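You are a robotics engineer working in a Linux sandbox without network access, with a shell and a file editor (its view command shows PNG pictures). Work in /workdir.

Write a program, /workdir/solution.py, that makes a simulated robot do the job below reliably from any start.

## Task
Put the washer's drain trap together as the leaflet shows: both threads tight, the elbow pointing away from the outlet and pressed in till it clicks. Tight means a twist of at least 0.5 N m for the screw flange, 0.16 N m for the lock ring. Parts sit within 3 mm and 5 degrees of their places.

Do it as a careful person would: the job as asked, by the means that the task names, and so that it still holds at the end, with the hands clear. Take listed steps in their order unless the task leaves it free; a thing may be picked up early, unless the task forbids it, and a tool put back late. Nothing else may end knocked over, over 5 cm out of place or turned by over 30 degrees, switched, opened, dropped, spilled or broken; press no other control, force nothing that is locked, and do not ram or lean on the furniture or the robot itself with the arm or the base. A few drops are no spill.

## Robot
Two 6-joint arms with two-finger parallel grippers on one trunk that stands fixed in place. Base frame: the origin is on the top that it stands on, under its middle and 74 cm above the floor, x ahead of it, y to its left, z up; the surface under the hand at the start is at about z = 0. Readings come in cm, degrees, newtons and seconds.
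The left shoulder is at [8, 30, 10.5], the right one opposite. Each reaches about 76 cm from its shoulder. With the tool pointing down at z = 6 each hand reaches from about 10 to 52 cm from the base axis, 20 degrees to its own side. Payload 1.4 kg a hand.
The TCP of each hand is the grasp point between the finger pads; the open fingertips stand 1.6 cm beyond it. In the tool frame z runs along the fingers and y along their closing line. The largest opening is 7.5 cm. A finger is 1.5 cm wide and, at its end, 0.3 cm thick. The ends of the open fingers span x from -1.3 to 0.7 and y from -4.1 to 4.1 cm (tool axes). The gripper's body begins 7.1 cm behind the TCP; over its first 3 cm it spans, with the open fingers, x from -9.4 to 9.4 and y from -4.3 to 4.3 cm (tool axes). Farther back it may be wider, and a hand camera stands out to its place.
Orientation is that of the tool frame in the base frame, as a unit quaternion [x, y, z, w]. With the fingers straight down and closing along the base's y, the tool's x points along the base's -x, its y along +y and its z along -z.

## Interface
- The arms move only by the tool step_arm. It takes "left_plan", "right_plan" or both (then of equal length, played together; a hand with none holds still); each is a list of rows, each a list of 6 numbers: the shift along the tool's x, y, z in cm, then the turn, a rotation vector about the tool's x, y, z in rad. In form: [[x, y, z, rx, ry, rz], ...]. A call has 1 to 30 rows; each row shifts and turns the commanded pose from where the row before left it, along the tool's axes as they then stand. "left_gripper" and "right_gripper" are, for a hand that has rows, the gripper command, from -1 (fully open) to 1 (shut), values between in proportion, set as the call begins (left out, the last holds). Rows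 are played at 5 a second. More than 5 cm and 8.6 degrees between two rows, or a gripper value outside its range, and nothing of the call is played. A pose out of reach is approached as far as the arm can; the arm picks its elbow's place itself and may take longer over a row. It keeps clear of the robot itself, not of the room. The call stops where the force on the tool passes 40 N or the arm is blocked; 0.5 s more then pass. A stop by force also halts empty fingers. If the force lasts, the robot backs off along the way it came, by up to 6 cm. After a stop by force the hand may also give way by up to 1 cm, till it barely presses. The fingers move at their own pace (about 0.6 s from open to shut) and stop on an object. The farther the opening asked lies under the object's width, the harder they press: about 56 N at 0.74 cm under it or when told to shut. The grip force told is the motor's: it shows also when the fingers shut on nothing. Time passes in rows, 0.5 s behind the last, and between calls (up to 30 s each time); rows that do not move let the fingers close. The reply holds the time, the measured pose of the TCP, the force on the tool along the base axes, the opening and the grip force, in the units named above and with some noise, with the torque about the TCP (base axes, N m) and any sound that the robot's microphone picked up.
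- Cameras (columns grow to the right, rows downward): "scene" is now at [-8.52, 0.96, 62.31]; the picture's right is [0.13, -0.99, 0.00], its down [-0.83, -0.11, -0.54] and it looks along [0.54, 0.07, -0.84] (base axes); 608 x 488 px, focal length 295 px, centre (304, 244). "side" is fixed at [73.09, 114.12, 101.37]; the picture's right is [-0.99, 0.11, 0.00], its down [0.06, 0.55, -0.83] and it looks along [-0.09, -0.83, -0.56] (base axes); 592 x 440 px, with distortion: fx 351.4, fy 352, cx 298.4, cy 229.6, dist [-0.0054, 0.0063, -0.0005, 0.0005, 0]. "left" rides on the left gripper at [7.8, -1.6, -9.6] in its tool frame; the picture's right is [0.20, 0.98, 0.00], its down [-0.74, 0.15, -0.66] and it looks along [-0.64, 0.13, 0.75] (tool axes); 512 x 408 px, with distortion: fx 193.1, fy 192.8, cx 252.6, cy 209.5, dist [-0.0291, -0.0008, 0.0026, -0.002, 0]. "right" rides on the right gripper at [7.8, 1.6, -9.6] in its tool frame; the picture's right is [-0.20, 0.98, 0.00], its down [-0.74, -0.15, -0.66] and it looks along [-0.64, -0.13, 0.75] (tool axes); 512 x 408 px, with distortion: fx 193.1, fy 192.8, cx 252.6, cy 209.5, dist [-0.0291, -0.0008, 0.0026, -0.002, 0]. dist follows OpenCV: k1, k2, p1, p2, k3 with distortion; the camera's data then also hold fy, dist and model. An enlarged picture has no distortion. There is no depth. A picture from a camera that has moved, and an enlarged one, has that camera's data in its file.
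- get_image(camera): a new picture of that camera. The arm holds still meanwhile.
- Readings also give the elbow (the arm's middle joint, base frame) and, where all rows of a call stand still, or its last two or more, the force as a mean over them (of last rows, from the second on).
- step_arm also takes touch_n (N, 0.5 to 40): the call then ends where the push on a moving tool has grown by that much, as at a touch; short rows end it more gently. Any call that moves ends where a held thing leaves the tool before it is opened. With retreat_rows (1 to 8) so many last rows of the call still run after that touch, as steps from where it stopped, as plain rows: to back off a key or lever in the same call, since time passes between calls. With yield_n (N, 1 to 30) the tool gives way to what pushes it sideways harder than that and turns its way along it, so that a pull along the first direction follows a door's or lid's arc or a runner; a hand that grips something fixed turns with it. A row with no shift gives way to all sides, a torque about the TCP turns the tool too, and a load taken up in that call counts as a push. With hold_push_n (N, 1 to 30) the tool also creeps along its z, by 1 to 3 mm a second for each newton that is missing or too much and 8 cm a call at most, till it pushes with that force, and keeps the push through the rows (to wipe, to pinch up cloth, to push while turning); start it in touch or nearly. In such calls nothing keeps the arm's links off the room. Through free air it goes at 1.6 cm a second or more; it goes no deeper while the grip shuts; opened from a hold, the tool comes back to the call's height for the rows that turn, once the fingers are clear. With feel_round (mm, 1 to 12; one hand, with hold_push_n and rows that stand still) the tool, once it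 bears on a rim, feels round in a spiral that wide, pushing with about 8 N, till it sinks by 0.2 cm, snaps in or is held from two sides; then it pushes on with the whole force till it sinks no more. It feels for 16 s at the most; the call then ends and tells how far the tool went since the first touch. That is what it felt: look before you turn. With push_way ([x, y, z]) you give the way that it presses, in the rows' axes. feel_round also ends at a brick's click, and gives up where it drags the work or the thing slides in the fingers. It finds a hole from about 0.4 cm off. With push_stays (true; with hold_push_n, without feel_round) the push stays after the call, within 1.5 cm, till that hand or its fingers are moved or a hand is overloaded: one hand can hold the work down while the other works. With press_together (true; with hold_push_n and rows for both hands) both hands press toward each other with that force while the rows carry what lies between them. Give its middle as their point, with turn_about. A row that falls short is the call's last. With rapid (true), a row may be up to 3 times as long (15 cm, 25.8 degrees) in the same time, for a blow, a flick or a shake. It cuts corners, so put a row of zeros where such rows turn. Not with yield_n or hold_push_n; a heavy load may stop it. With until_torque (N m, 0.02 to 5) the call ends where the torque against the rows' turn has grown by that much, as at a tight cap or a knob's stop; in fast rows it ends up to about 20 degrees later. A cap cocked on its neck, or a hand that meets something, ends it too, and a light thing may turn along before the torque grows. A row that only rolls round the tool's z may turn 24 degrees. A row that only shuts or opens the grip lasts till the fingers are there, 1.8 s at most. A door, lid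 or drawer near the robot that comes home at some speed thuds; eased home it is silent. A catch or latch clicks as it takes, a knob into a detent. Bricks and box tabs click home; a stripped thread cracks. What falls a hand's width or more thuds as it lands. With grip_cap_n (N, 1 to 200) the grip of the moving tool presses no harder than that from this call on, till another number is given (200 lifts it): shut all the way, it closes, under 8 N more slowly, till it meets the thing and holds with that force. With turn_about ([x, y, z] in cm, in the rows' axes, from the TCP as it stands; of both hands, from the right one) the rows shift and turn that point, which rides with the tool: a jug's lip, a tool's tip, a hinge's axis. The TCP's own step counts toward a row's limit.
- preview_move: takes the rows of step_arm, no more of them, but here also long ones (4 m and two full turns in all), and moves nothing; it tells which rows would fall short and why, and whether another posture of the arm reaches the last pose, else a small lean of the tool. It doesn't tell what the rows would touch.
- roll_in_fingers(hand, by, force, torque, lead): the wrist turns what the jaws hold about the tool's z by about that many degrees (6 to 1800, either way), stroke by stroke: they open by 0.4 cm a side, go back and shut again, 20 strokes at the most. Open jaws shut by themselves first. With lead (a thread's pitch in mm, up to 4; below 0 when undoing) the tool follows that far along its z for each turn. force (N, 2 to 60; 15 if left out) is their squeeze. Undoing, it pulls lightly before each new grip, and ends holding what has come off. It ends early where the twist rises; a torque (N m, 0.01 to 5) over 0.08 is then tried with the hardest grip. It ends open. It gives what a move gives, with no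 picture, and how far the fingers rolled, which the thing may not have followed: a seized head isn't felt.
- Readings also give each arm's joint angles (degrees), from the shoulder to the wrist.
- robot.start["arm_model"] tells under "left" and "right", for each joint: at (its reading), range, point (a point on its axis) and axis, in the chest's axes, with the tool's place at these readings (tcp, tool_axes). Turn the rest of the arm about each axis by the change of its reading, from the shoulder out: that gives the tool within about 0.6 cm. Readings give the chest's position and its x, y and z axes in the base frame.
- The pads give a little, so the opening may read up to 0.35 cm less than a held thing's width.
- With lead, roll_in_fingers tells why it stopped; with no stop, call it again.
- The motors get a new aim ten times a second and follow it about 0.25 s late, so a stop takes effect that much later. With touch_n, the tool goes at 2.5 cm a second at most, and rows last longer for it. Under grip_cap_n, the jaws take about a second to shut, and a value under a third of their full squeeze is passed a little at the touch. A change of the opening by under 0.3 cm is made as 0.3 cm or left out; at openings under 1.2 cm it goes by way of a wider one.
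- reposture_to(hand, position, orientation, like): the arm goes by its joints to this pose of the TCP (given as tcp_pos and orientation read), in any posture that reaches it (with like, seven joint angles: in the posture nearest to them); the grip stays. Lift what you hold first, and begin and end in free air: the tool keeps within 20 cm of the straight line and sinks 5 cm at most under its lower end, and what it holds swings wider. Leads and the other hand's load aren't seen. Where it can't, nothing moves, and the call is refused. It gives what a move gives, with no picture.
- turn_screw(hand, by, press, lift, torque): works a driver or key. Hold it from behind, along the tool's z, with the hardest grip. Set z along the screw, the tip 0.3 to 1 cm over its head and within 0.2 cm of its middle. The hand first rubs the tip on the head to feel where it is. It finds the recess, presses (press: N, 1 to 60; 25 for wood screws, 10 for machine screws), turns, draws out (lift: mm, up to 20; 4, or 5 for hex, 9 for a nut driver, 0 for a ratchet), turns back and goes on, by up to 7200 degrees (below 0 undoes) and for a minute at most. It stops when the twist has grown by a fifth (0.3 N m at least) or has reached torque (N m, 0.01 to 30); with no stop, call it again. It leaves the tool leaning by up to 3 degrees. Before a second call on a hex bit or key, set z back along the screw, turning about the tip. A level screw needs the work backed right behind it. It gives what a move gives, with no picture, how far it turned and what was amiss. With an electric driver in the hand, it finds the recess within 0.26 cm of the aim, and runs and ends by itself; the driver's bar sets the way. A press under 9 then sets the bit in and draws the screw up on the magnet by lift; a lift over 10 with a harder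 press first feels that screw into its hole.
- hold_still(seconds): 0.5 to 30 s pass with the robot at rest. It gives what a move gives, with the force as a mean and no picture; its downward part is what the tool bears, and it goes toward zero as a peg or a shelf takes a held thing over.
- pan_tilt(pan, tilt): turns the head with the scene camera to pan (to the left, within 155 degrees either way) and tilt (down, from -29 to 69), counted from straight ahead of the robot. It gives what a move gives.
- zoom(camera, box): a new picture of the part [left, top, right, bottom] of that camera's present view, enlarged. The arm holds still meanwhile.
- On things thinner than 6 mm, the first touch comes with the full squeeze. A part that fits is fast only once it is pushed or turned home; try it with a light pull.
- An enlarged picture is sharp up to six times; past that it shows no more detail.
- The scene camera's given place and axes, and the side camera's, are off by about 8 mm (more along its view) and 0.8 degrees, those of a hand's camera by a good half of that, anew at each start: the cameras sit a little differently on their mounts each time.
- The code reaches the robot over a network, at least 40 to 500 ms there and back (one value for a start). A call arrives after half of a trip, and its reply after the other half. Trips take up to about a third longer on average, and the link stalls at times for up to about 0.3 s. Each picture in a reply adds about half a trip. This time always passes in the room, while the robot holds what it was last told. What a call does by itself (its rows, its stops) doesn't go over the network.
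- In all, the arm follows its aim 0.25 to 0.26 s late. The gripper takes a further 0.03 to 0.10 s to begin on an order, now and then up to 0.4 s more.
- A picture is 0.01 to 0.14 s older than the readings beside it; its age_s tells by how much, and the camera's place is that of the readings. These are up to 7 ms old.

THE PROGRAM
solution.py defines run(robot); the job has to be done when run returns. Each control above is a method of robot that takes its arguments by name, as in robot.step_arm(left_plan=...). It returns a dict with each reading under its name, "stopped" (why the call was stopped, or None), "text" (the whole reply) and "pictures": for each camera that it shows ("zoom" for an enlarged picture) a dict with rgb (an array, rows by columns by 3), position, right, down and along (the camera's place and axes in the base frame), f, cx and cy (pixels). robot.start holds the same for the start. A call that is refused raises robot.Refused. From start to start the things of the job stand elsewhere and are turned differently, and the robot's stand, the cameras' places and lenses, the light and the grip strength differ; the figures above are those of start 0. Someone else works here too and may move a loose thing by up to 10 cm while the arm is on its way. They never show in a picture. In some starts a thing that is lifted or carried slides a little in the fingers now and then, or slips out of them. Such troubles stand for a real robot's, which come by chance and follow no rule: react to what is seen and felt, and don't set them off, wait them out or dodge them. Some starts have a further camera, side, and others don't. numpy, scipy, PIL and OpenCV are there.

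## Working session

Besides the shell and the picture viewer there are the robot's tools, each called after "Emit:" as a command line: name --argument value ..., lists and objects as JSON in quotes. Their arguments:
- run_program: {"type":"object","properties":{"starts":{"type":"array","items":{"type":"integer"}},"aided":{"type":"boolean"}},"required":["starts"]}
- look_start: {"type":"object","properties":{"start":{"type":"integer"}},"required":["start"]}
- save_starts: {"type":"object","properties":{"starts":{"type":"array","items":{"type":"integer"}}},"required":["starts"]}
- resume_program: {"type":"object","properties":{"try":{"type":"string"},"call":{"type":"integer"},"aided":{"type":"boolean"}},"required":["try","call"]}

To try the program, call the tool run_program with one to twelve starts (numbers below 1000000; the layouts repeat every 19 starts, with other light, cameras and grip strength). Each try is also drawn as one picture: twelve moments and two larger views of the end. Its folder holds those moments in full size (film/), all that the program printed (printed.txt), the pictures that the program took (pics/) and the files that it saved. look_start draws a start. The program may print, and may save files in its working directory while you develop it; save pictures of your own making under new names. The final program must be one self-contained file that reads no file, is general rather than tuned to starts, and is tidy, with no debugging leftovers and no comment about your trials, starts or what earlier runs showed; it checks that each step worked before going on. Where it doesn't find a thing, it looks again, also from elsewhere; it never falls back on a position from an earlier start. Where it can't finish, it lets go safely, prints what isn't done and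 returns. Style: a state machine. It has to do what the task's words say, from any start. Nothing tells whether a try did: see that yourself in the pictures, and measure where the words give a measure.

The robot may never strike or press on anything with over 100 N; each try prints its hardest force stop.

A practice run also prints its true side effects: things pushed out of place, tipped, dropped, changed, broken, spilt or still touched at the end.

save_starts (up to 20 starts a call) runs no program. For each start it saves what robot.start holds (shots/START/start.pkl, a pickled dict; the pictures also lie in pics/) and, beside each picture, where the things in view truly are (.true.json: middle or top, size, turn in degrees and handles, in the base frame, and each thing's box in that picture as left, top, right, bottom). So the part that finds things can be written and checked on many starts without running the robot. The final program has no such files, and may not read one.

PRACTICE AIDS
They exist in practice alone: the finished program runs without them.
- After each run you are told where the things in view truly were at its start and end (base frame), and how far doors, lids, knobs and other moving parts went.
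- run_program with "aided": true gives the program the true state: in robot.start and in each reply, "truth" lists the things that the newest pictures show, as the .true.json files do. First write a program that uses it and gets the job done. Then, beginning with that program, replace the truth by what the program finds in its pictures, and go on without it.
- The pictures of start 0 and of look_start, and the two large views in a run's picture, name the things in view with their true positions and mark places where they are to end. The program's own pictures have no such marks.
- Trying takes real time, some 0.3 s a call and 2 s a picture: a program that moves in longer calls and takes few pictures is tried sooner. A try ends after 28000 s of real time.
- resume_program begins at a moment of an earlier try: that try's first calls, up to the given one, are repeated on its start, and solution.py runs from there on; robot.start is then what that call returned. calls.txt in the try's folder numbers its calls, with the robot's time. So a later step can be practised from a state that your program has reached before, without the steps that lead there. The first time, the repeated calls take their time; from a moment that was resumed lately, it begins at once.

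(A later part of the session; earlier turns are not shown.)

```bash
cd /workdir; cat lib/h_job.py
```

```text
from g_hands import *


# --------------------------------------------------------------------------------------------------------------- job

PATIENCE = 12       # setbacks borne with one part
LEAD = .2           # of both threads


def proud(part, T, height):
    """How far the higher side of a part stands above a height, or its axis off the trap's."""
    return max(T[2, 3] - height + norm(part.skin[:, :2]).min() * tilt_of(T), norm(T[:2, 3]) - .1, 4 * tilt_of(T))


class Job(Hands):
    """The state machine. Each state is a method that returns the next one, or None at the end."""

    def __init__(self, robot):
        super().__init__(robot)
        self.grasp, self.yaw, self.ready, self.faults = None, 0., False, []
        self.last = np.zeros(3)     # where the part in work was last known to be
        self.begin_part()

    def begin_part(self):
        self.setbacks = self.fumbles = self.catches = self.strokes = 0
        self.turned, self.axis = 0., np.zeros(3)
        self.placed = False         # it rests on the trap
        self.fast = False           # its thread is tight, or it has clicked

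    @property
    def part(self):
        return PARTS[len(self.built)]

    def step(self, state):
        try:
            return state()
        except (Trouble, self.robot.Refused) as trouble:
            return self.after(trouble, self.recover if self.ready else self.get_bearings)

    def after(self, setback, state):
        """The state to go on with after a setback."""
        print('Setback: %s.' % setback)
        self.setbacks += 1 if self.ready else 4
        return state if self.setbacks <= PATIENCE else self.give_up

    # -- getting to know the place

    def start(self):
        for arm in self.arms:
            arm.glide(pose(turn(1, -15 * DEG) @ arm.tool[:3, :3], arm.tool[:3, 3] + [-3, 0, 7]), 2.)
        for arm in self.arms:
            self.find_mount(arm)
        return self.get_bearings

    def get_bearings(self):
        for arm in self.arms:
            if not self.station_known:
                self.park(self.other(arm))
                self.find_station(arm)
        if not self.station_known:
            raise Trouble('the pot was not found')
        for arm in self.arms:
            self.park(self.other(arm))
            self.learn(arm)
        self.survey(PARTS)
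        self.ready, self.setbacks = True, 0
        return self.pick

    def find_again(self):
        """Looks for the part round where it last was, then everywhere."""
        arm, part, place = self.arm, self.part, self.last * [1, 1, 0]
        self.poses.pop(part, None)
        self.rise(arm)
        self.keep_above = 11.
        self.placed = norm(place) < 7 and self.search_trap(arm, part)
        if not self.placed and self.aim(arm, place, 30, 70 * DEG, radius=8, of=[STATION] + PARTS):
            self.search(part, [self.snap(arm, place, 20)])
        if part not in self.poses:
            self.survey([part])
        self.keep_above = 0.
        if part not in self.poses:
            self.placed = self.search_trap(arm, part)
        if part not in self.poses:
            self.setbacks += 4
            raise Missing('the %s was not found' % part.name)
        return self.check if self.placed else self.pick

    # -- bringing a part to its place

    def pick(self):
        part = self.part
        if part not in self.poses:
            return self.find_again
        self.last = apply(self.poses[part], part.centre)
        self.grasp = self.approach(part, self.grasps(part, self.poses[part]))
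        self.seize(self.grasp, part, self.placed)
        self.placed, self.fumbles = False, 0
        self.lift(self.arm)
        self.feel(self.arm)
        return self.carry

    def tool_for(self, height):
        """The tool's pose for the part at a height on the trap's axis; after each catch it aims a little elsewhere."""
        aside = turn(2, 2.4 * self.catches)[:, 0] * min(.05 * self.catches, .13)
        return pose(p=aside + height * Z) @ spin(self.yaw) @ inv(self.arm.hold)

    def carry(self):
        arm, part = self.arm, self.part
        self.yaw = self.yaw_for(arm, part, arm.hold, arm.width)
        if self.yaw is None:
            return self.after('the %s sits badly in the fingers' % part.name, self.set_down)
        self.travel(arm, arm.joints_for(self.tool_for(part.entry + 2)))
        self.feel(arm)
        self.watch(arm, part.entry)
        self.gauge()
        arm.bias = np.zeros(6)
        return self.align

    def gauge(self):
        """Measures the part in the hand against the trap."""
        arm, part = self.arm, self.part
        T = self.measure(part, [arm.tool @ arm.hold], spread(.2, 2 * DEG))
        if T is None:
            raise Missing('the %s is not seen in the fingers' % part.name)
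        arm.hold = inv(arm.tool) @ T
        return T

    def align(self):
        """Has the part hover right over its place."""
        arm, part = self.arm, self.part
        height, within = part.entry + .45, .25 if part is CUP else .08
        for attempt in range(6):
            goal = self.tool_for(height) @ arm.hold
            for _ in range(3):
                arm.dip(self.tool_for(height))
                if norm((arm.tool @ arm.hold - goal)[:2, 3]) < within + .02:
                    break
            T = self.gauge()
            if norm((T - goal)[:2, 3]) < within + .02 * (1 + attempt) and tilt_of(T) < (1.5 + .3 * attempt) * DEG:
                return self.insert
        raise Trouble('the %s could not be lined up' % part.name)

    def insert(self):
        """Lowers the part by stages and sees that it follows."""
        arm, part = self.arm, self.part
        z, more = (arm.tool @ arm.hold)[2, 3], 0.
        for stage in range(6):
            height = max(z - 3.5 if stage else part.entry - .8, part.release - .15)
            goal = self.tool_for(height - more) if stage else shift(z=height - z) @ arm.tool
            arm.glide(goal, .3, arm.hold[:3, 3], touching=True)
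            T = self.gauge()
            if tilt_of(T) < 5 * DEG and T[2, 3] < part.release + .25:
                return self.let_go
            if tilt_of(T) > 5 * DEG or stage and z - T[2, 3] < .15:
                break
            z, more = T[2, 3], np.clip(T[2, 3] - height, 0, .4)
        self.lift(arm, 0.)
        self.catches += 1
        return self.after('the %s caught on its way in' % part.name, self.align if self.catches % 5 else self.set_down)

    def let_go(self):
        self.placed, self.turned = True, 0.
        self.release(self.arm, self.arm.tool @ self.arm.hold)
        return self.withdraw

    def withdraw(self):
        self.last = apply(self.poses[self.part], self.part.centre)
        self.back_off(self.arm, 5.)
        return self.check

    def check(self):
        """Sees how the part sits on the trap, and what is left to do with it."""
        part = self.part
        home = shift(z=part.seat) @ pose(levelled(self.poses[part]))
        if not self.faces(self.other(self.arm), part.entry * Z):
            self.watch(self.arm, part.entry)
        T = self.measure(part, [self.poses[part], home], spread(.2, np.array([2, 2, 4]) * DEG), 1., 2)
        if T is None:
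            self.placed = False
            raise Missing('the %s is not seen on the trap' % part.name)
        self.poses[part] = T
        if part is ELBOW and not self.fast and proud(part, T, part.release) < .45:
            return self.point
        if part is ELBOW and self.fast and abs(off_course(T)) > 5 * DEG:
            self.faults.append('the elbow does not point away from the outlet')
        if part.twist and not self.fast and (self.turned > np.pi or proud(part, T, part.release) < .3):
            return self.reach_round
        if part is GASKET and .2 + .03 * self.strokes < proud(part, T, part.seat) < 1.2 and self.strokes < 4:
            return self.nudge_gasket
        if proud(part, T, part.seat) < (.33 if part is GASKET else .45):
            return self.next_part
        if self.fast:
            self.faults.append('the %s is fast but seems not to be home' % part.name)
            return self.next_part
        self.strokes = 0
        return self.after('the %s is not in its place' % part.name, self.pick)

    def next_part(self):
        part = self.part
        if part is not ELBOW:
            self.poses[part] = shift(z=part.seat)
        self.built.append(part)
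        self.begin_part()
        return self.finish if part is PARTS[-1] else self.pick

    def nudge_gasket(self):
        """Pushes a gasket that hangs on the pot's lip from its low side, with the shut fingertips."""
        T, options = self.poses[GASKET], []
        low = unit((T[:3, 2] * 10 + T[:3, 3]) * [1, 1, 0])
        for arm, grip in product(self.arms, GASKET.grips):
            tools = shift(z=GASKET.seat - .5) @ grip.tools
            off = np.abs(wrap(heading_of(apply(tools, grip.centre)) - heading_of(low)))
            tools = pose(p=1.5 * low) @ tools
            costs = grip.costs + cramp(arm, tools) + cramp(arm, shift(z=3.) @ tools) + off / (8 * DEG)
            options += [(costs[k], arm, tools[k], grip) for k in np.argsort(costs)[:20] if costs[k] < np.inf]
        for _, arm, tool, grip in sorted(options, key=lambda option: option[0]):
            if self.clearance(arm, arm.joints_for(tool[None]), 0., [GASKET], with_other=False) > .2:
                break
        else:
            raise Trouble('no way to push the gasket')
        self.arm, self.strokes = arm, self.strokes + 1
        self.park(self.other(arm))
        arm.grip(0., 10)
        self.travel(arm, arm.joints_for(shift(z=3.) @ tool))
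        tool = self.drift(arm, GASKET) @ tool
        arm.glide(shift(z=.4) @ tool, .5)
        arm.settle(tool, grip.centre, .2, .2)
        arm.glide(pose(p=-1.15 * low) @ tool, .3, touching=True)
        arm.glide(tool, .5)
        arm.glide(shift(z=3.) @ tool, opening=WIDEST)
        return self.check

    # -- threads

    @property
    def level(self):
        return max(self.part.release - LEAD * self.turned / (2 * np.pi), self.part.seat)

    def reach_round(self):
        """Puts the open fingers round the threaded part."""
        arm, part, grip = self.arm, self.part, self.part.grips[0]
        self.poses[part] = shift(z=self.level)
        self.park(self.other(arm))
        pitch, headings = self.sweep(arm, part, self.level)
        self.grasp = Grasp(arm, grip, grip.tool(np.median(headings), pitch))
        arm.grip(WIDEST)
        self.approach(part, [self.grasp])
        self.axis = apply(self.drift(arm, part), self.level * Z) - self.level * Z
        arm.glide(pose(p=self.axis) @ self.grasp.over(self.poses[part], .2), .7)
        return self.screw

    def screw(self):
        """Turns the part by one stroke."""
        arm, part, grip = self.arm, self.part, self.part.grips[0]
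        if self.turned > 2 * np.pi * (2 + (part.release - part.seat) / LEAD):
            self.turned = 0.
            raise Trouble('the thread of the %s does not take' % part.name)
        pitch, headings = self.sweep(arm, part, self.level)
        centre = pose(p=self.axis + self.level * Z)
        now = headings.mean() + wrap(heading_of(arm.tool[:3, 1]) - np.pi / 2 - headings.mean())
        arm.trace(shift(z=.1) @ centre @ grip.tool(np.linspace(now, headings[0], 14)[1:], pitch))
        arm.settle(centre @ grip.tool(headings[0], pitch), grip.centre, .2, .25, 4)
        arm.grip(0, part.force)
        if not grip.fits(arm.width):
            raise Trouble('the fingers did not take the %s' % part.name)
        first = arm.tool
        stopped = self.swivel(headings[1:] - headings[0], self.axis, until_torque=part.twist)
        self.turned -= wrap(twist_to(first, arm.tool, self.axis)[5] + np.pi / 2) - np.pi / 2
        if stopped:
            return self.tighten
        arm.relax()
        arm.grip(WIDEST)
        return self.screw

    def swivel(self, angles, axis, **options):
        """Turns the hand about an upright axis."""
        poses = pose(p=axis) @ spin(angles) @ pose(p=-axis) @ self.arm.tool
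        return self.arm.trace(poses, touching=True, **options)

    def tighten(self):
        """Leans into the turn and feels whether the thread holds its twist."""
        arm, part = self.arm, self.part
        for _ in range(10):
            arm.lean(spin(-1 * DEG))
            self.fast = arm.reply[arm.side + '_torque'][2] > part.twist + .15
            if self.fast:
                break
        arm.relax()
        arm.grip(WIDEST)
        self.poses[part] = shift(z=self.level)
        return self.withdraw if self.fast else self.screw

    # -- the elbow

    def point(self):
        """Turns the elbow in the bush as far toward its heading as one grasp allows."""
        self.strokes += 1
        if self.strokes > 10:
            return self.give_up
        self.grasp, angles = self.stroke(self.poses[ELBOW])
        self.approach(ELBOW, [self.grasp])
        self.seize(self.grasp, ELBOW, True)
        arm = self.arm
        self.swivel(angles[1:], (arm.tool @ arm.hold)[:3, 3])
        if abs(off_course(arm.tool @ arm.hold)) < 12 * DEG and self.grasp.can_press(arm.q):
            return self.press
        return self.leave_elbow

    def leave_elbow(self):
        heading = heading_of((self.arm.tool @ self.arm.hold)[:3, 0])
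        self.release(self.arm, shift(z=ELBOW.seat + .2 * (not self.fast)) @ spin(heading), SPARE)
        return self.withdraw

    def press(self):
        """Sets the elbow's heading by sight, then presses harder and harder until it clicks."""
        arm = self.arm
        self.watch(arm, ELBOW.seat + 4, 45 * DEG)
        for _ in range(6):
            T = self.gauge()
            if abs(off_course(T)) < 1 * DEG:
                break
            self.swivel(off_course(T) * np.array([.5, 1]), T[:3, 3])
        on_axis, arm.clicked, force = apply(arm.hold, 4 * Z), False, 0.
        while not arm.clicked and force < PRESS:
            force += 4
            if arm.bear(on_axis, force):
                force = 0.
                break
        for share in (.6, .3, 0.):
            arm.bear(on_axis, share * force)
        self.fast = arm.clicked
        return self.leave_elbow

    # -- trouble and the end

    def recover(self):
        """Sees what the hand holds, gets it free and takes the work up again."""
        arm = self.arm
        arm.relax()
        if arm.load:
            self.last = apply(arm.tool @ arm.hold, arm.load.centre)
            if self.placed:
                self.release(arm, arm.tool @ arm.hold)
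            elif arm.width < .3:
                arm.load = None
            else:
                self.fumbles += 1
                with suppress(Trouble):
                    self.lift(arm, 1.)
                    self.feel(arm, widely=True)
                return self.carry if self.fumbles < 3 else self.set_down
        if arm.opening < arm.width + .3:
            arm.grip(min(arm.width + 1, WIDEST))
        with suppress(Trouble):
            self.back_off(arm)
        return self.check if self.placed else self.find_again

    def set_down(self):
        """Puts the part on a free spot, to take it anew."""
        arm = self.arm
        T = self.berth(arm)
        self.park(self.other(arm))
        self.travel(arm, arm.joints_for(shift(z=3.) @ T @ inv(arm.hold)))
        arm.glide(T @ inv(arm.hold), .4, touching=True)
        self.last = apply(T, arm.load.centre)
        self.release(arm, T)
        self.back_off(arm)
        return self.find_again

    def give_up(self):
        self.faults.append('not built in: ' + ', '.join(part.name for part in PARTS[len(self.built):]))
        with suppress(Trouble, self.robot.Refused):
            if self.arm.load and not self.placed:
                self.set_down()
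        with suppress(Trouble, self.robot.Refused):
            if self.arm.opening < self.arm.width + .3:
                self.arm.relax()
                self.arm.grip(min(self.arm.width + 1, WIDEST))
                self.arm.load = None
                self.back_off(self.arm)
        return self.finish

    def finish(self):
        for arm in (self.other(self.arm), self.arm):
            with suppress(Trouble, self.robot.Refused):
                self.park(arm)
        print('Not done: %s.' % '; '.join(self.faults) if self.faults else 'The drain trap is put together.')
        return None


def run(robot):
    job = Job(robot)
    state = job.start
    while state:
        state = job.step(state)
```

```bash
cd /workdir; cat lib/g_hands.py
```

```text
from f_scene import *


# ---------------------------------------------------------------------------------------------------------- handling

YAWS = np.arange(-180, 180, 10) * DEG
SPARE = 1.6         # by how much the open fingers clear a part
PRESS = 30.         # N that the elbow's catch may ask for


class Missing(Trouble):
    """A part is not where it was believed to be."""


@dataclass
class Grasp:
    arm: Arm
    grip: Grip
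    tool: np.ndarray        # in the part's frame

    def over(self, T, height):
        """The tool's pose for a part at T, drawn back as nearly upward as the fingers' plane allows."""
        tool = T @ self.tool
        return pose(p=np.multiply.outer(height, unit(Z - tool[:3, 1] * tool[2, 1]))) @ tool

    def can_press(self, q):
        leads = self.arm.leads(q, self.grip.centre, PRESS)
        return self.grip is ELBOW.grips[0] and self.arm.chain.margin(q + leads) > 1 * DEG


def cramp(arm, tools):
    """A cost for tool poses that grows toward the joints' ends; infinite beyond them."""
    q = arm.joints_for(tools)
    margin = arm.chain.margin(q)
    return np.where(margin > 3 * DEG, np.maximum(15 * DEG - margin, 0) / (6 * DEG) + .3 * np.abs(q[..., 5]), np.inf)


def yaw_costs(part, yaws):
    return np.abs(wrap(yaws - AWAY)) * (part is ELBOW)


def off_course(T):
    """The turn that would point the elbow away from the outlet."""
    return wrap(AWAY - heading_of(T[:3, 0]))


def keep_heading(part, T, like):
    """The pose of a round part, turned about its axis to be nearest to another pose."""
    if part is ELBOW:
        return T
    R = T[:3, :3].T @ like[:3, :3]
    return T @ spin(np.arctan2(R[1, 0] - R[0, 1], R[0, 0] + R[1, 1]))


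class Hands(Scene):
    """Plans grasps, takes parts up and measures them."""

    def __init__(self, robot):
        super().__init__(robot)
        self.arm = self.arms[0]     # the one at work

    # -- planning

    def yaw_for(self, arm, part, hold, width):
        """The best heading for building in a part that is held like that, or None."""
        heights = np.array([[part.release], [part.entry + 2]])
        tools = shift(z=heights) @ spin(YAWS) @ inv(hold)
        costs = cramp(arm, tools).max(0) + yaw_costs(part, YAWS)
        for k in np.argsort(costs)[:min(12, np.isfinite(costs).sum())]:
            q = arm.joints_for(tools[:, k])
            if self.clearance(arm, q[1:], width + .6, [part], False, False)[0] > 1:
                return YAWS[k]
        return None

    def grasps(self, part, T):
        """Ways to take a part at a pose so that it can be built in, best first."""
        options = []
        for arm in self.arms:
            for grip in part.grips:
                tools = T @ grip.tools
                costs = grip.costs + np.maximum(cramp(arm, tools), cramp(arm, shift(z=4.) @ tools))
                costs += max(norm(T[:3, 3] - arm.base) - 35, 0) / 20
                costs += 4 * np.abs(tools[:, 2, 1]) + np.where(tools[:, 2, 2] < -.35, 1 + tools[:, 2, 2], np.inf)
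                usable = np.flatnonzero(np.isfinite(costs))
                if not len(usable):
                    continue
                places = shift(z=part.entry + 2) @ spin(YAWS[::2, None]) @ grip.tools[usable]
                costs = costs[usable] + (cramp(arm, places) + yaw_costs(part, YAWS[::2, None])).min(0)
                options += [(cost, Grasp(arm, grip, grip.tools[k])) for cost, k in zip(costs, usable) if cost < np.inf]
        options.sort(key=lambda option: option[0])
        best = []
        for cost, grasp in options[:500]:
            if len(best) >= 4 and cost > best[3][0]:
                break
            room = self.room_for(grasp, part, T)
            if room > .1 and self.yaw_for(grasp.arm, part, inv(grasp.tool), grasp.grip.width) is not None:
                best = sorted(best + [(cost + 1.5 * max(1.2 - room, 0), grasp)], key=lambda option: option[0])
        return [grasp for _, grasp in best]

    def room_for(self, grasp, part, T):
        """The gap that a hand leaves to other things while it comes down on a part."""
        q = grasp.arm.joints_for(grasp.over(T, np.array([0, 1.5, 4])))
        if grasp.arm.chain.margin(q).min() < 1 * DEG:
            return -1.
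        width = min(grasp.grip.width + SPARE, WIDEST)
        centres, radii = grasp.arm.balls(q, width)
        if (part.gap(apply(inv(T), centres.reshape(-1, 3))).reshape(len(q), -1) - radii).min() < .05:
            return -1.
        return self.clearance(grasp.arm, q, width, [part], False, False).min()

    def sweep(self, arm, part, height):
        """The pitch that allows the widest stroke round a threaded part on the trap, and that stroke's headings."""
        headings, best = heading_of(-arm.base) + np.arange(90, -91, -3) * DEG, (0., [])
        for pitch in np.array([22, 27, 17, 32, 38, 45]) * DEG:
            q = arm.joints_for(shift(z=height) @ part.grips[0].tool(headings, pitch))
            free = arm.chain.margin(q) > 5 * DEG
            if len(best[1]) > 30 and pitch > 35 * DEG or not free.any():
                continue
            free[free] = self.clearance(arm, q[free], WIDEST, [part]) > .4
            for run in np.split(np.arange(len(free)), np.flatnonzero(~free)):
                if free[run].sum() > len(best[1]) + 3:
                    best = pitch, headings[run[free[run]]]
        if not len(best[1]):
            raise Trouble('the %s arm cannot turn the %s' % (arm.side, part.name))
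        return best

    def stroke(self, T):
        """A grasp of the elbow on the trap, and the angles through which it can turn it toward its heading."""
        grip, need, options = ELBOW.grips[0], off_course(T), []
        for arm, total in product(self.arms, (need, need - np.copysign(2 * np.pi, need))):
            angles = np.linspace(0, total, int(abs(total) / (3 * DEG)) + 2)
            tools = spin(angles[:, None]) @ T @ grip.tools
            costs = np.maximum.accumulate(np.maximum(cramp(arm, tools), cramp(arm, shift(z=2.) @ tools)))
            for k, count in enumerate(np.isfinite(costs).sum(0)):
                if count > 1:
                    grasp, end = Grasp(arm, grip, grip.tools[k]), arm.joints_for(tools[count - 1, k])
                    last = count == len(angles) and grasp.can_press(end)
                    effort = arm.leads(end, grip.centre, PRESS) ** 2 @ STIFFNESS if last else 12
                    cost = 10 * abs(total - angles[count - 1]) + abs(total) + effort + .3 * costs[count - 1, k]
                    options.append((cost + .1 * grip.costs[k], grasp, angles[:count]))
        for _, grasp, angles in sorted(options, key=lambda option: option[0]):
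            path = grasp.arm.joints_for(spin(angles[::-3]) @ T @ grasp.tool)
            if min(self.room_for(grasp, ELBOW, T), *self.clearance(grasp.arm, path, 5., [ELBOW], False, False)) > .3:
                return grasp, angles
        raise Trouble('no way to turn the elbow')

    def berth(self, arm):
        """A free pose on the table for the part in the hand, as nearly upright as the arm can set it."""
        part, count, uniform = arm.load, 6000, self.random.uniform
        places = grid((-26, BOARD_X[1] - 3), (-26, 27), 1.5)
        rims = places[:, None] + (part.radius + .5) * turn(2, midpoints(12) * 2 * np.pi)[:, :, 0]
        places = places[(np.ptp(ground(rims), axis=1) == 0) & (self.gaps_to_things(places + Z * 3) > part.radius + 1.5)]
        places, rests = self.random.choice(places, count), self.random.choice(part.rests, count)
        rolls = uniform(-np.pi, np.pi, count) * (part is not ELBOW)
        R = turn(2, uniform(-np.pi, np.pi, count)) @ turn(0, rests) @ turn(2, rolls)
        places[:, 2] = ground(places) - (R[:, 2] @ (part.skin - part.centre).T).min(1)
        poses = pose(R, places) @ pose(p=-part.centre)
        tools = poses @ inv(arm.hold)
        costs = np.maximum(cramp(arm, tools), cramp(arm, shift(z=4.) @ tools)) + 4 * np.abs(rests) + 2 * tools[:, 2, 2]
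        costs += norm(places - apply(arm.tool @ arm.hold, part.centre)) / 15 + 4 * np.abs(tools[:, 2, 1])
        costs -= np.minimum(self.gaps_to_things(places) - part.radius, 5) / 2
        for batch in np.array_split(np.argsort(costs), count // 60):
            batch = batch[np.isfinite(costs[batch])]
            if len(batch):
                free = self.clearance(arm, arm.joints_for(tools[batch]), arm.width + 1, (), False, False) > .25
                if free.any():
                    return poses[batch[free][0]]
        raise Trouble('no place to set the %s down' % part.name)

    # -- taking

    def see_part(self, views, part, guesses, doubt, reach, broods=1):
        found = locate(views, part, guesses, doubt, reach, .07, broods)
        seen = found.score > part.match - .07 and found.share > .15
        return keep_heading(part, found.pose, guesses[0]) if seen else None

    def refresh(self, arm, part):
        """Measures a loose part against the hand that is about to take it."""
        guess = self.poses[part]
        view = self.snap(arm, apply(guess, part.centre), part.radius + 1.5)
        view.slack = ANCHORED_SLACK
        T = self.see_part([view], part, [guess], spread([.3, .3, .15], 3 * DEG), 1.5)
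        if T is None:
            raise Missing('the %s is not where it was' % part.name)
        self.poses[part] = T
        return T

    def drift(self, arm, part):
        """Where the trap, with a part on it, stands by an arm's own reckoning."""
        view = self.anchored(arm, apply(self.poses[part], part.centre), part.radius)
        return arm.tool @ arm.mount @ inv(view.camera)

    def approach(self, part, grasps):
        """Brings a hand over a part, for the first of the grasps that it can get to."""
        for grasp in grasps:
            arm = grasp.arm
            q = arm.joints_for(grasp.over(self.poses[part], np.array([9., 7, 5.5, 4])))
            usable = (arm.chain.margin(q) > 1 * DEG) & (self.clearance(arm, np.nan_to_num(q), with_other=False) > .8)
            if usable.any():
                self.park(self.other(arm))
                way = self.route(arm, q[usable][0])
                if way is not None:
                    self.arm = arm
                    self.take(arm, way)
                    return grasp
        raise Trouble('no way to take the %s' % part.name)

    def seize(self, grasp, part, on_trap):
        """Comes down on a part, shuts the fingers on it and checks their width."""
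        arm = grasp.arm
        T = self.poses[part] if on_trap else self.refresh(arm, part)
        arm.glide(grasp.over(T, 3.), opening=min(grasp.grip.width + SPARE, WIDEST))
        T = self.drift(arm, part) @ T if on_trap else self.refresh(arm, part)
        if self.room_for(grasp, part, self.poses[part]) < 0:
            raise Trouble('no room for the fingers at the %s' % part.name)
        arm.glide(grasp.over(T, 1.6), .7)
        arm.settle(grasp.over(T, 1.6), grasp.grip.centre, .15)
        arm.glide(grasp.over(T, .45), .4)
        arm.settle(grasp.over(T, 0), grasp.grip.centre)
        if norm(arm.tool[:3, 3] - grasp.over(T, 0)[:3, 3]) > .4:
            raise Trouble('the fingers did not get round the %s' % part.name)
        arm.grip(0, part.force)
        if not grasp.grip.fits(arm.width):
            raise Trouble('the fingers did not take the %s' % part.name)
        arm.load, arm.hold = part, inv(arm.tool) @ T
        del self.poses[part]

    def lift(self, arm, height=3.5):
        """Raises the part in the hand by a height, and at least clear of the trap if it is there."""
        T = arm.tool @ arm.hold
        if norm(T[:2, 3]) < 5:
            height = max(height, arm.load.entry + 1.2 - T[2, 3])
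        if arm.glide(shift(z=height) @ arm.tool, .6):
            raise Trouble('the %s arm was stopped in lifting' % arm.side)

    def rise(self, arm):
        """Raises an empty hand above the things on the table, by the shoulder alone."""
        q = arm.q - np.outer(np.arange(0, 50, 2) * DEG, np.eye(6)[1])
        self.take(arm, [q[min((arm.tool_at(q)[:, 2, 3] < 14).sum(), len(q) - 1)]])

    def release(self, arm, T, spare=.8):
        """Opens the fingers on a part that then lies at T."""
        arm.relax()
        arm.grip(min(arm.width + spare, WIDEST))
        self.poses[arm.load], arm.load = T, None

    def back_off(self, arm, distance=4.):
        """Draws the fingers off whatever is between them, within their own plane and as nearly upward as can be."""
        ways = turn(1, np.arange(-100, 101, 10) * DEG) @ -Z @ arm.tool[:3, :3].T
        q = arm.joints_for(pose(p=ways[:, None] * np.linspace(.25, 1, 4)[:, None] * distance) @ arm.tool)
        free = arm.chain.margin(q).min(1) > 0
        if not free.any():
            raise Trouble('the %s arm cannot draw back' % arm.side)
        gaps = self.clearance(arm, q[free].reshape(-1, 6)).reshape(-1, 4)
        merit = 2 * np.minimum(gaps.min(1), .2) + .3 * np.minimum(gaps[:, -1], 2) + 2 * ways[free, 2]
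        arm.glide(pose(p=ways[free][merit.argmax()] * distance) @ arm.tool, .7)

    def feel(self, arm, widely=False):
        """Finds how the part sits in the fingers."""
        part, guess = arm.load, arm.tool @ arm.hold
        view = self.snap(arm, apply(guess, part.centre), part.radius + 1 + widely)
        view.slack = ANCHORED_SLACK
        doubt = spread(.25, np.array([3, 8, 3]) * DEG, arm.tool[:3, :3]) * (1 + 5 * widely)
        T = self.see_part([view], part, [guess], doubt, 1. + widely, 2 + 3 * widely)
        if T is None:
            raise Missing('the %s is not in the fingers' % part.name)
        arm.hold = inv(arm.tool) @ T

    # -- measuring at the trap

    def anchored(self, arm, point, radius):
        """A view of the trap whose camera pose is set right by the trap's own edges."""
        low = np.array([0, 0, 7.])
        view = self.snap(arm, (point + low) / 2, max(7.5, norm(point - low) / 2 + radius))
        trap = Shape(STATION, *[Placed(part, self.poses[part]) for part in self.built])
        riding = [(shape, T) for shape, T in view.blockers if shape is not STATION and shape not in self.built]
        view.blockers, view.slack = riding, spread(.01, .05 * DEG)
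        doubt = spread(.3, 1 * DEG)
        found = locate([view], trap, [np.eye(4)], doubt, 1., .08, 0, point)
        if found.score < .4:
            view.blockers, view.slack = self.blockers(), doubt
            return view
        view.camera = inv(found.pose) @ view.camera
        view.slack = inv(found.information + inv(doubt)) + ANCHORED_SLACK
        view.blockers = self.blockers()
        k = self.arms.index(arm)
        view.blockers[k] = view.blockers[k][0], inv(found.pose) @ view.blockers[k][1]
        return view

    def measure(self, part, guesses, doubt, reach=.8, broods=1):
        """The pose of a part at the trap, from both hands' cameras; None if they don't show it there."""
        point = apply(guesses[0], part.centre)
        views = [self.anchored(arm, point, part.radius + reach - .8) for arm in self.arms if self.faces(arm, point)]
        return self.see_part(views, part, guesses, doubt, reach, broods) if views else None

    def search_trap(self, arm, part):
        """Looks for a part in or on the trap."""
        self.park(self.other(arm))
        self.aim(arm, part.entry * Z, 24, 60 * DEG, radius=5, of=PARTS + [STATION])
        self.watch(arm, part.entry, 35 * DEG)
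        guesses = [shift(z=z) @ spin(yaw) for z in (part.entry, part.release, part.seat)
                   for yaw in (YAWS[::3] if part is ELBOW else [0.])]
        T = self.measure(part, guesses, spread(.6, 10 * DEG), 2.5, 5)
        if T is not None:
            self.poses[part] = T
        return T is not None

    @staticmethod
    def faces(arm, point):
        local = apply(inv(arm.tool @ arm.mount), point)
        return 4 < local[2] < 40 and abs(local[0]) < local[2] and abs(local[1]) < .85 * local[2]

    def watch(self, arm, height, elevation=25 * DEG):
        """Has the other arm look at the trap from the side."""
        watcher, point = self.other(arm), np.array([0, 0, height])
        beside = heading_of((arm.tool @ arm.mount)[:3, 3]) + np.pi / 2 * np.sign(arm.chain.base[1])
        return self.aim(watcher, point, 26, elevation, beside, radius=4, of=PARTS + [STATION], room=2.)
```

```bash
cd /workdir; cat lib/f_scene.py
```

```text
from e_arm import *


# ------------------------------------------------------------------------------------------------------------- scene

POLE = Shape(post(1, 0, 4., 75), post(0, 0, 7.5, 6))
PEDESTAL = Shape(post(0, 0, 5.5, 14), block((-5, 5), (-11, 11), (0, 1)))
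POT_ALONE = Shape(*POT, tint='grey')
POT_TOP = np.array([0, 0, 10.])
BOARD_CHROMA = np.array([.33, -.38])
# Spots on an arm's side of the table, with the elevation to look from, round by round.
LOOKOUTS = [[(-18, 10, 70), (-2, 21, 70), (-15, 25, 65)], [(-22, 0, 55), (0, 12, 45), (-6, 30, 50)],
            [(-26, 14, 60), (8, 0, 75), (-12, 36, 60), (6, 30, 70)]]
LOOSE_SLACK, ANCHORED_SLACK = spread(.15, .4 * DEG), spread(.025, .15 * DEG)


def ground(points):
    """Height of the table, the board or the gasket's rails under points."""
    x, y = points[..., 0], points[..., 1]
    on_board = (x > BOARD_X[0]) & (x < BOARD_X[1]) & (np.abs(y) < BOARD_Y[1])
    return np.where((np.abs(x - 3.5) < 6.5) & (np.abs(np.abs(y - 21) - 3.55) < .8), 2.1, BOARD_TOP * on_board)


def rested(shape, R, place):
    """The pose of a shape that is turned by R and set down with its middle over a place."""
    T = pose(R, np.r_[place[:2], 0] - R @ shape.centre)
    skin = apply(T, shape.skin)
    return shift(z=(ground(skin) - skin[:, 2]).max()) @ T


def grounded(view, shape, T):
    """A pose moved along the line of sight until the shape rests on the ground."""
    eye, middle = view.camera[:3, 3], apply(T, shape.centre)
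    for _ in range(2):
        height = apply(rested(shape, T[:3, :3], middle), shape.centre)[2]
        middle = eye + (middle - eye) * (height - eye[2]) / (middle[2] - eye[2])
    return rested(shape, T[:3, :3], middle)


def patches(views, shape, turns, places, count):
    """The places at which the views agree best on a patch of the shape's colour and size."""
    skin = shape.skin[np.linspace(0, len(shape.skin) - 1, 37).astype(int)] - shape.centre
    skin *= np.maximum(1 - .3 / norm(skin), 0)[:, None]
    scores, counts = np.zeros((len(turns), len(places))), np.full(len(places), .3)
    for view in views:
        like = cv2.GaussianBlur(view.likeness(shape.tint), (0, 0), 1.5)
        round_it = turn(2, midpoints(14) * 2 * np.pi)[:, :, 0] @ view.camera[:3, :3].T * (shape.radius + .6)
        shown = view.shows(places + Z * 2)
        counts += shown
        for score, R in zip(scores, turns if shown.any() else []):
            middles = places[shown] + Z * (ground(places[shown]) - (skin @ R.T)[:, 2].min())[:, None]
            inner, outer = [sample(like, view.project(middles[:, None] + p)).mean(1) for p in (skin @ R.T, round_it)]
            score[shown] += inner - .7 * outer
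    scores, best = scores.max(0) / counts, []
    while len(best) < count and scores.max() > .07:
        best.append(places[scores.argmax()])
        scores = np.where(norm(places - best[-1]) < shape.radius + 1, 0, scores)
    return best


def pose_at(view, part, place):
    """The best match of a part near a place, whichever way it lies."""
    fits = []
    for rest in part.rests:
        slid = [slide(view, part, rested(part, R, place), 3., .2) for R in part.turns(rest, np.pi / 8, (0, 18))]
        guesses = [grounded(view, part, T) for _, T in sorted(slid, key=lambda each: -each[0])[:8]]
        fits.append(locate([view], part, guesses, spread([.7, .7, .4], 7 * DEG), 1., .1, 3))
    return max(fits, key=lambda found: found.evidence)


def grid(xs, ys, step):
    return np.stack(np.meshgrid(np.arange(*xs, step), np.arange(*ys, step), [0.]), -1).reshape(-1, 3)


class Scene:
    """Both arms, and what is known of the things round them."""

    def __init__(self, robot):
        self.robot, self.random = robot, np.random.default_rng(0)
        self.arms = [Arm(robot, 'left'), Arm(robot, 'right')]
        self.poses = {}             # of the parts that no hand holds, by shape
        self.station_known = False
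        self.keep_above = 11.       # nothing on the table is higher; dropped once the parts are found
        self.sightings, self.built = [], []

    def other(self, arm):
        return self.arms[arm is self.arms[0]]

    # -- keeping clear

    def things(self, but=()):
        fixed = [(PEDESTAL, pose(arm.stand[:3, :3], arm.base * [1, 1, 0])) for arm in self.arms]
        fixed += [(POLE, self.arms[0].stand)] + [(STATION, np.eye(4))] * self.station_known
        return fixed + [(shape, T) for shape, T in self.poses.items() if shape not in but]

    def gaps(self, points, but=()):
        """Distances from points to the table, to the things on it and to the leaflet's side of the board."""
        flat = points.reshape(-1, 3)
        gap = flat[:, 2] - self.keep_above
        if self.station_known:
            gap = np.minimum(gap, .95 * (BOARD_X[1] + 2 + .3 * flat[:, 2] - flat[:, 0]))
        for shape, T in self.things(but):
            near = norm(flat - apply(T, shape.centre)) < shape.radius + np.minimum(gap, 8)
            gap[near] = np.minimum(gap[near], shape.gap(apply(inv(T), flat[near])))
        return gap.reshape(points.shape[:-1])

    def clearance(self, arm, q, width=None, but=(), with_load=True, with_other=True):
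        """The least gap that the arm leaves to anything, for each row of joint angles."""
        centres, radii = arm.balls(q, width)
        gap = (self.gaps(centres[:, :-5], but) - radii[:-5]).min(1)
        hand = norm(centres[:, :-12, None] - centres[:, None, -5:]) - radii[:-12, None] - radii[-5:]
        gap = np.minimum(gap, hand.min((1, 2)))
        if with_other:
            others, other_radii = self.other(arm).balls(self.other(arm).q)
            big, other_big = radii > 1, other_radii > .35
            apart = norm(centres[:, big | (radii < .16), None] - others[other_big]) - other_radii[other_big]
            gap = np.minimum(gap, (apart.min(2) - radii[big | (radii < .16)]).min(1) - 2)
        if arm.load and with_load:
            gap = np.minimum(gap, self.gaps(apply(arm.tool_at(q) @ arm.hold, arm.load.skin[::3]), but).min(1))
        return gap

    def route(self, arm, goal, room=2.):
        """Joint waypoints to a goal that keep clear of everything, or None."""
        ends = np.array([arm.q, goal])
        tight = self.clearance(arm, ends) - .25
        places = arm.tool_at(ends)[:, :3, 3]
        for attempt in range(250):
            size = min(attempt / 60, 1.5)
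            shares = [[], [.5], [.1, .9], [.15], [.85]][attempt and 1 + attempt % 4]
            vias = [arm.q + t * (goal - arm.q) + size * (self.random.normal(0, .2, 6) - [0, .35, .15, 0, 0, 0])
                    for t in shares]
            way = np.array([arm.q, *vias, goal])
            if len(vias) and arm.chain.margin(way[1:-1]).min() < 3 * DEG:
                continue
            path = np.concatenate([np.linspace(a, b, int(norm((b - a) * [1, 1, 1, .5, .4, .3]) / .05) + 2)
                                   for a, b in zip(way, way[1:])])
            away = norm(arm.tool_at(path)[:, None, :3, 3] - places)
            if (self.clearance(arm, path) > np.minimum(room, (tight + .25 * away).min(1))).all():
                return way[1:]
        return None

    def travel(self, arm, goal):
        way = self.route(arm, goal)
        if way is None:
            self.park(self.other(arm))
            way = self.route(arm, goal)
        if way is None:
            raise Trouble('no free way for the %s arm' % arm.side)
        self.take(arm, way)

    def take(self, arm, way):
        for q in way:
            if arm.unsure:
                arm.resync()
            if arm.swing(q, 2. if arm.load else 3.2):
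                raise Trouble('the %s arm was stopped on its way' % arm.side)

    def park(self, arm):
        """Draws an arm back to its own side."""
        goal = np.array([20 * np.sign(arm.chain.base[1]), -35, 82, 88, 0, 0]) * DEG
        way = self.route(arm, goal) if np.abs(goal - arm.q).max() > 3 * DEG else None
        self.take(arm, [] if way is None else way)

    # -- looking

    def blockers(self, arm=None):
        hands = [(hand_shape(each.width), each.tool) for each in self.arms]
        loads = [(each.load, each.tool @ each.hold) for each in self.arms if each.load]
        return hands + loads + self.things()

    def snap(self, arm, point, radius):
        """An enlarged picture of a ball, from where the arm stands."""
        local, lens = apply(inv(arm.tool @ arm.mount), point), arm.lens
        size = np.array(lens['rgb'].shape[1::-1]) - 1.
        stretch = norm(local) / local[2]
        half = np.minimum(max(lens['f'] * radius / local[2] * stretch ** .5, 36) * np.array([1.25, 1]), size / 2)
        middle = np.clip(local[:2] / local[2] * lens['f'] + [lens['cx'], lens['cy']], half, size - half)
        picture = self.robot.zoom(camera=arm.side, box=np.r_[middle - half, middle + half].round(1).tolist())
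        picture = picture['pictures']['zoom']
        arm.note(camera_pose(picture) @ inv(arm.given_mount))
        return View(picture, arm.tool @ arm.mount, LOOSE_SLACK, self.blockers(), arm.cast)

    def aim(self, arm, point, distance, elevation, azimuth=None, roll=None, radius=3., of=(), room=3.):
        """Moves an arm to where its camera sees a ball from about that distance and direction. False if it can't."""
        count, normal = 4000, self.random.normal
        R = (turn(2, heading_of(point - arm.base) + normal(0, .5, count)) @ turn(1, normal(2.8, .55, count))
             @ turn(0, normal(0, .4, count)) @ turn(2, normal(0, .9, count)) @ arm.mount[:3, :3])
        top = -.12 - radius / distance
        sight = unit(np.c_[normal(0, .15, count), top - np.abs(normal(0, .15, count)), np.ones(count)])
        away, reach = -(R @ sight[..., None])[..., 0], distance * self.random.uniform(.85, 1.5, count)
        eyes = point + reach[:, None] * away
        q = arm.joints_for(pose(R, eyes) @ inv(arm.mount))
        cost = np.abs(np.arcsin(away[:, 2]) - elevation) / (8 * DEG) + np.abs(reach / distance - 1) * 8
        cost += .5 * norm(q - arm.q) + 3 * norm(sight[:, :2]) + (0 if roll is None else 4 * np.abs(q[:, 5] - roll))
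        if azimuth is not None:
            cost += np.abs(wrap(heading_of(away) - azimuth)) * np.cos(elevation) / (12 * DEG)
        order = np.argsort(cost)
        order = order[arm.chain.margin(q[order]) > 5 * DEG]
        others = [(shape, T) for shape, T in self.things(but=of) if shape is not STATION or STATION not in of]
        others.append((hand_shape(self.other(arm).width), self.other(arm).tool))
        probes, tries = point + .4 * radius * np.r_[np.eye(3), -np.eye(3)[:2]], 0
        for batch in np.array_split(order, len(order) // 40 + 1) if len(order) else []:
            for k in batch[self.clearance(arm, q[batch]) > room]:
                if not any((shape.hits(apply(inv(T), eyes[k]), apply(inv(T), probes)) < .93).any() for shape, T in others):
                    way, tries = self.route(arm, q[k]), tries + 1
                    if way is not None or tries == 4:
                        self.take(arm, [] if way is None else way)
                        return way is not None
        return False

    # -- calibration

    def find_mount(self, arm):
        """Finds how the camera sits on the hand from pictures of the fingers."""
        views, hands = [], []
        for opening in (2., WIDEST):
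            arm.grip(opening)
            view = self.snap(arm, apply(arm.tool, -1.2 * Z), 5.2)
            view.camera, view.slack, view.blockers = arm.given_mount, spread(.01, .05 * DEG), []
            views.append(view)
            hands.append(hand_shape(arm.width))
        eye, sight = arm.given_mount[:3, 3], unit(arm.given_mount[:3, 3])
        starts = []
        for depth in np.arange(-1.2, 1.3, .3):
            slid = [slide(view, hand, pose(p=depth * sight), 1.3, .06) for view, hand in zip(views, hands)]
            starts.append((sum(score for score, _ in slid), [T for _, T in slid]))
        starts.sort(key=lambda each: -each[0])
        found = max((fit(views, hands, np.eye(4), spread(.5, .8 * DEG), each, .1, np.zeros(3)) for _, each in starts[:3]),
                    key=lambda each: each.score)
        if found.score < .45:
            return False
        arm.mount = inv(found.pose) @ arm.given_mount
        return True

    def see_station(self, arm, view, guesses, rough):
        """Finds the station in a view and keeps what that tells of the arm. False if it isn't found."""
        view.blockers = view.blockers[:2]
        doubt, reach = (spread(1.2, 4 * DEG), 6) if rough else (spread(.5, 1.2 * DEG), 3)
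        found = locate([view], STATION, guesses, doubt, reach, .3, 6 if rough else 2, POT_TOP)
        if found.score < .55 or found.share < .25:
            return False
        view.camera = inv(found.pose) @ view.camera
        lever = np.eye(6)
        lever[:3, 3:] = np.cross(POT_TOP - apply(view.camera @ inv(arm.mount), arm.chain.wrist), np.eye(3))
        back = np.kron(np.eye(2), found.pose[:3, :3].T)
        doubt = back @ inv(found.information) @ back.T + lever @ spread(.08, .3 * DEG) @ lever.T
        self.sightings.append((arm, arm.q, arm.trail, view.camera, inv(np.linalg.cholesky(doubt))))
        board = grid((-14, 11), (-28, 29), 1.) + Z * BOARD_TOP
        board = board[(np.abs(board[:, :2]) > [9, 10]).any(1) & view.shows(board)]
        if len(board) > 150:
            arm.cast = np.median(sample(view.chroma(), view.project(board)[None])[0], 0) - BOARD_CHROMA
        self.calibrate()
        return True

    def calibrate(self):
        """Fits the robot's stand and both arms' errors to all sightings of the station."""
        def misses(x):
            terms = [x[3:]]
            for each, errors in zip(self.arms, x[3:].reshape(2, -1)):
                each.stand, each.errors = inv(pose(turn(2, x[2]), (x[0], x[1], 0))), errors * ERRORS
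                own = [sighting[1:] for sighting in self.sightings if sighting[0] is each]
                if own:
                    q, trail, cameras, whiten = map(np.array, zip(*own))
                    miss = (whiten @ twist_to(each.tool_at(q, trail) @ each.mount, cameras, POT_TOP)[..., None])[..., 0]
                    terms.append((miss / (1 + (miss ** 2).sum(1, keepdims=True) / 25) ** .25).ravel())
            return np.concatenate(terms)

        arm, q, _, camera, _ = self.sightings[0]
        station = arm.chain.tool(q) @ arm.mount @ inv(camera)
        first = np.r_[station[:2, 3], heading_of(station[:3, 0]), np.zeros(2 * len(ERRORS))]
        misses(least_squares(misses, first, method='lm', max_nfev=400).x)
        self.station_known = True

    def find_station(self, arm):
        """Looks for the pot in front of the robot, from several places if need be."""
        for y, elevation in ((0, 55), (10, 40), (-10, 40), (0, 70)):
            if self.aim(arm, np.array([35., y, 5]), 38, elevation * DEG, radius=12, room=5):
                view = self.snap(arm, np.array([35., y, 5]), 24)
                turns = turn(2, np.arange(4) * np.pi / 2)
                for place in patches([view], POT_ALONE, turns, grid((15, 55), (-30, 30), 1.5), 4):
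                    guesses = [pose(turn(2, a), place + z * unit(view.camera[:3, 3] - place))
                               for a in np.arange(48) * np.pi / 24 for z in (-2.5, 0, 2.5)]
                    if self.see_station(arm, self.snap(arm, place + POT_TOP / 2, 15), guesses, True):
                        return

    def learn(self, arm):
        """Sights the station from varied postures until the arm's errors are known."""
        side, seen = np.sign(arm.chain.base[1]), 0
        plan = [(30, 50, 0), (24, 30, 50), (24, 65, -50), (32, 25, -35), (22, 45, 20), (30, 65, 70), (24, 25, -70),
                (26, 40, 0), (28, 55, 35), (28, 35, -20)]
        for distance, elevation, roll in plan:
            if seen < 7 and self.aim(arm, POT_TOP / 2, distance, elevation * DEG, roll=side * roll * DEG, radius=9,
                                     of=[STATION], room=4 if seen < 2 else 2):
                view = self.snap(arm, POT_TOP / 2, 15)
                seen += self.see_station(arm, view, [np.eye(4)], seen < 3)
        if seen < 4:
            raise Trouble('the %s camera does not make out the pot' % arm.side)

    # -- finding parts

    def survey(self, wanted):
        """Finds parts on the table, looking from more places while one is missing."""
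        for part in wanted:
            self.poses.pop(part, None)
        self.keep_above = 11.
        for spots in LOOKOUTS:
            views = []
            for arm in self.arms:
                self.park(self.other(arm))
                for x, y, elevation in spots:
                    spot = np.array([x, y * np.sign(arm.chain.base[1]), 0.])
                    if self.aim(arm, spot, 33, elevation * DEG, radius=8, of=[STATION] + PARTS):
                        views.append(self.snap(arm, spot, 25))
            for part in sorted(wanted, key=lambda part: (part is CUP, part is ELBOW)):
                if part not in self.poses:
                    self.search(part, views)
            if all(part in self.poses for part in wanted):
                break
        self.keep_above = 0.

    def search(self, part, views):
        """Looks closely at the places where wide views suggest a part, until it is found."""
        places = grid((-36, BOARD_X[1] + 1.5), (-46, 46), 1.1)
        places = places[self.gaps_to_things(places + Z * 3.5) > 1]
        turns = [R for rest in part.rests for R in part.turns(rest, np.pi / 3)]
        for place in patches(views, part, turns, places, 3):
            found = self.inspect(part, place)
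            if found:
                self.poses[part] = found.pose
                return

    def inspect(self, part, place):
        """The match of a part near a place in a close look, or None."""
        middle = place + Z * (ground(place) + 2)
        for arm in sorted(self.arms, key=lambda each: abs(norm(place - each.base) - 28)):
            if self.aim(arm, middle, 24, 58 * DEG, radius=part.radius, of=[part]):
                found = pose_at(self.snap(arm, middle, part.radius + 3.5), part, place)
                on_table = apply(found.pose, part.centre)[0] < BOARD_X[1] + 2.5
                return found if found.score > part.match and found.share > .5 and on_table else None
        return None

    def gaps_to_things(self, points):
        return np.min([shape.gap(apply(inv(T), points)) for shape, T in self.things()], 0)
```

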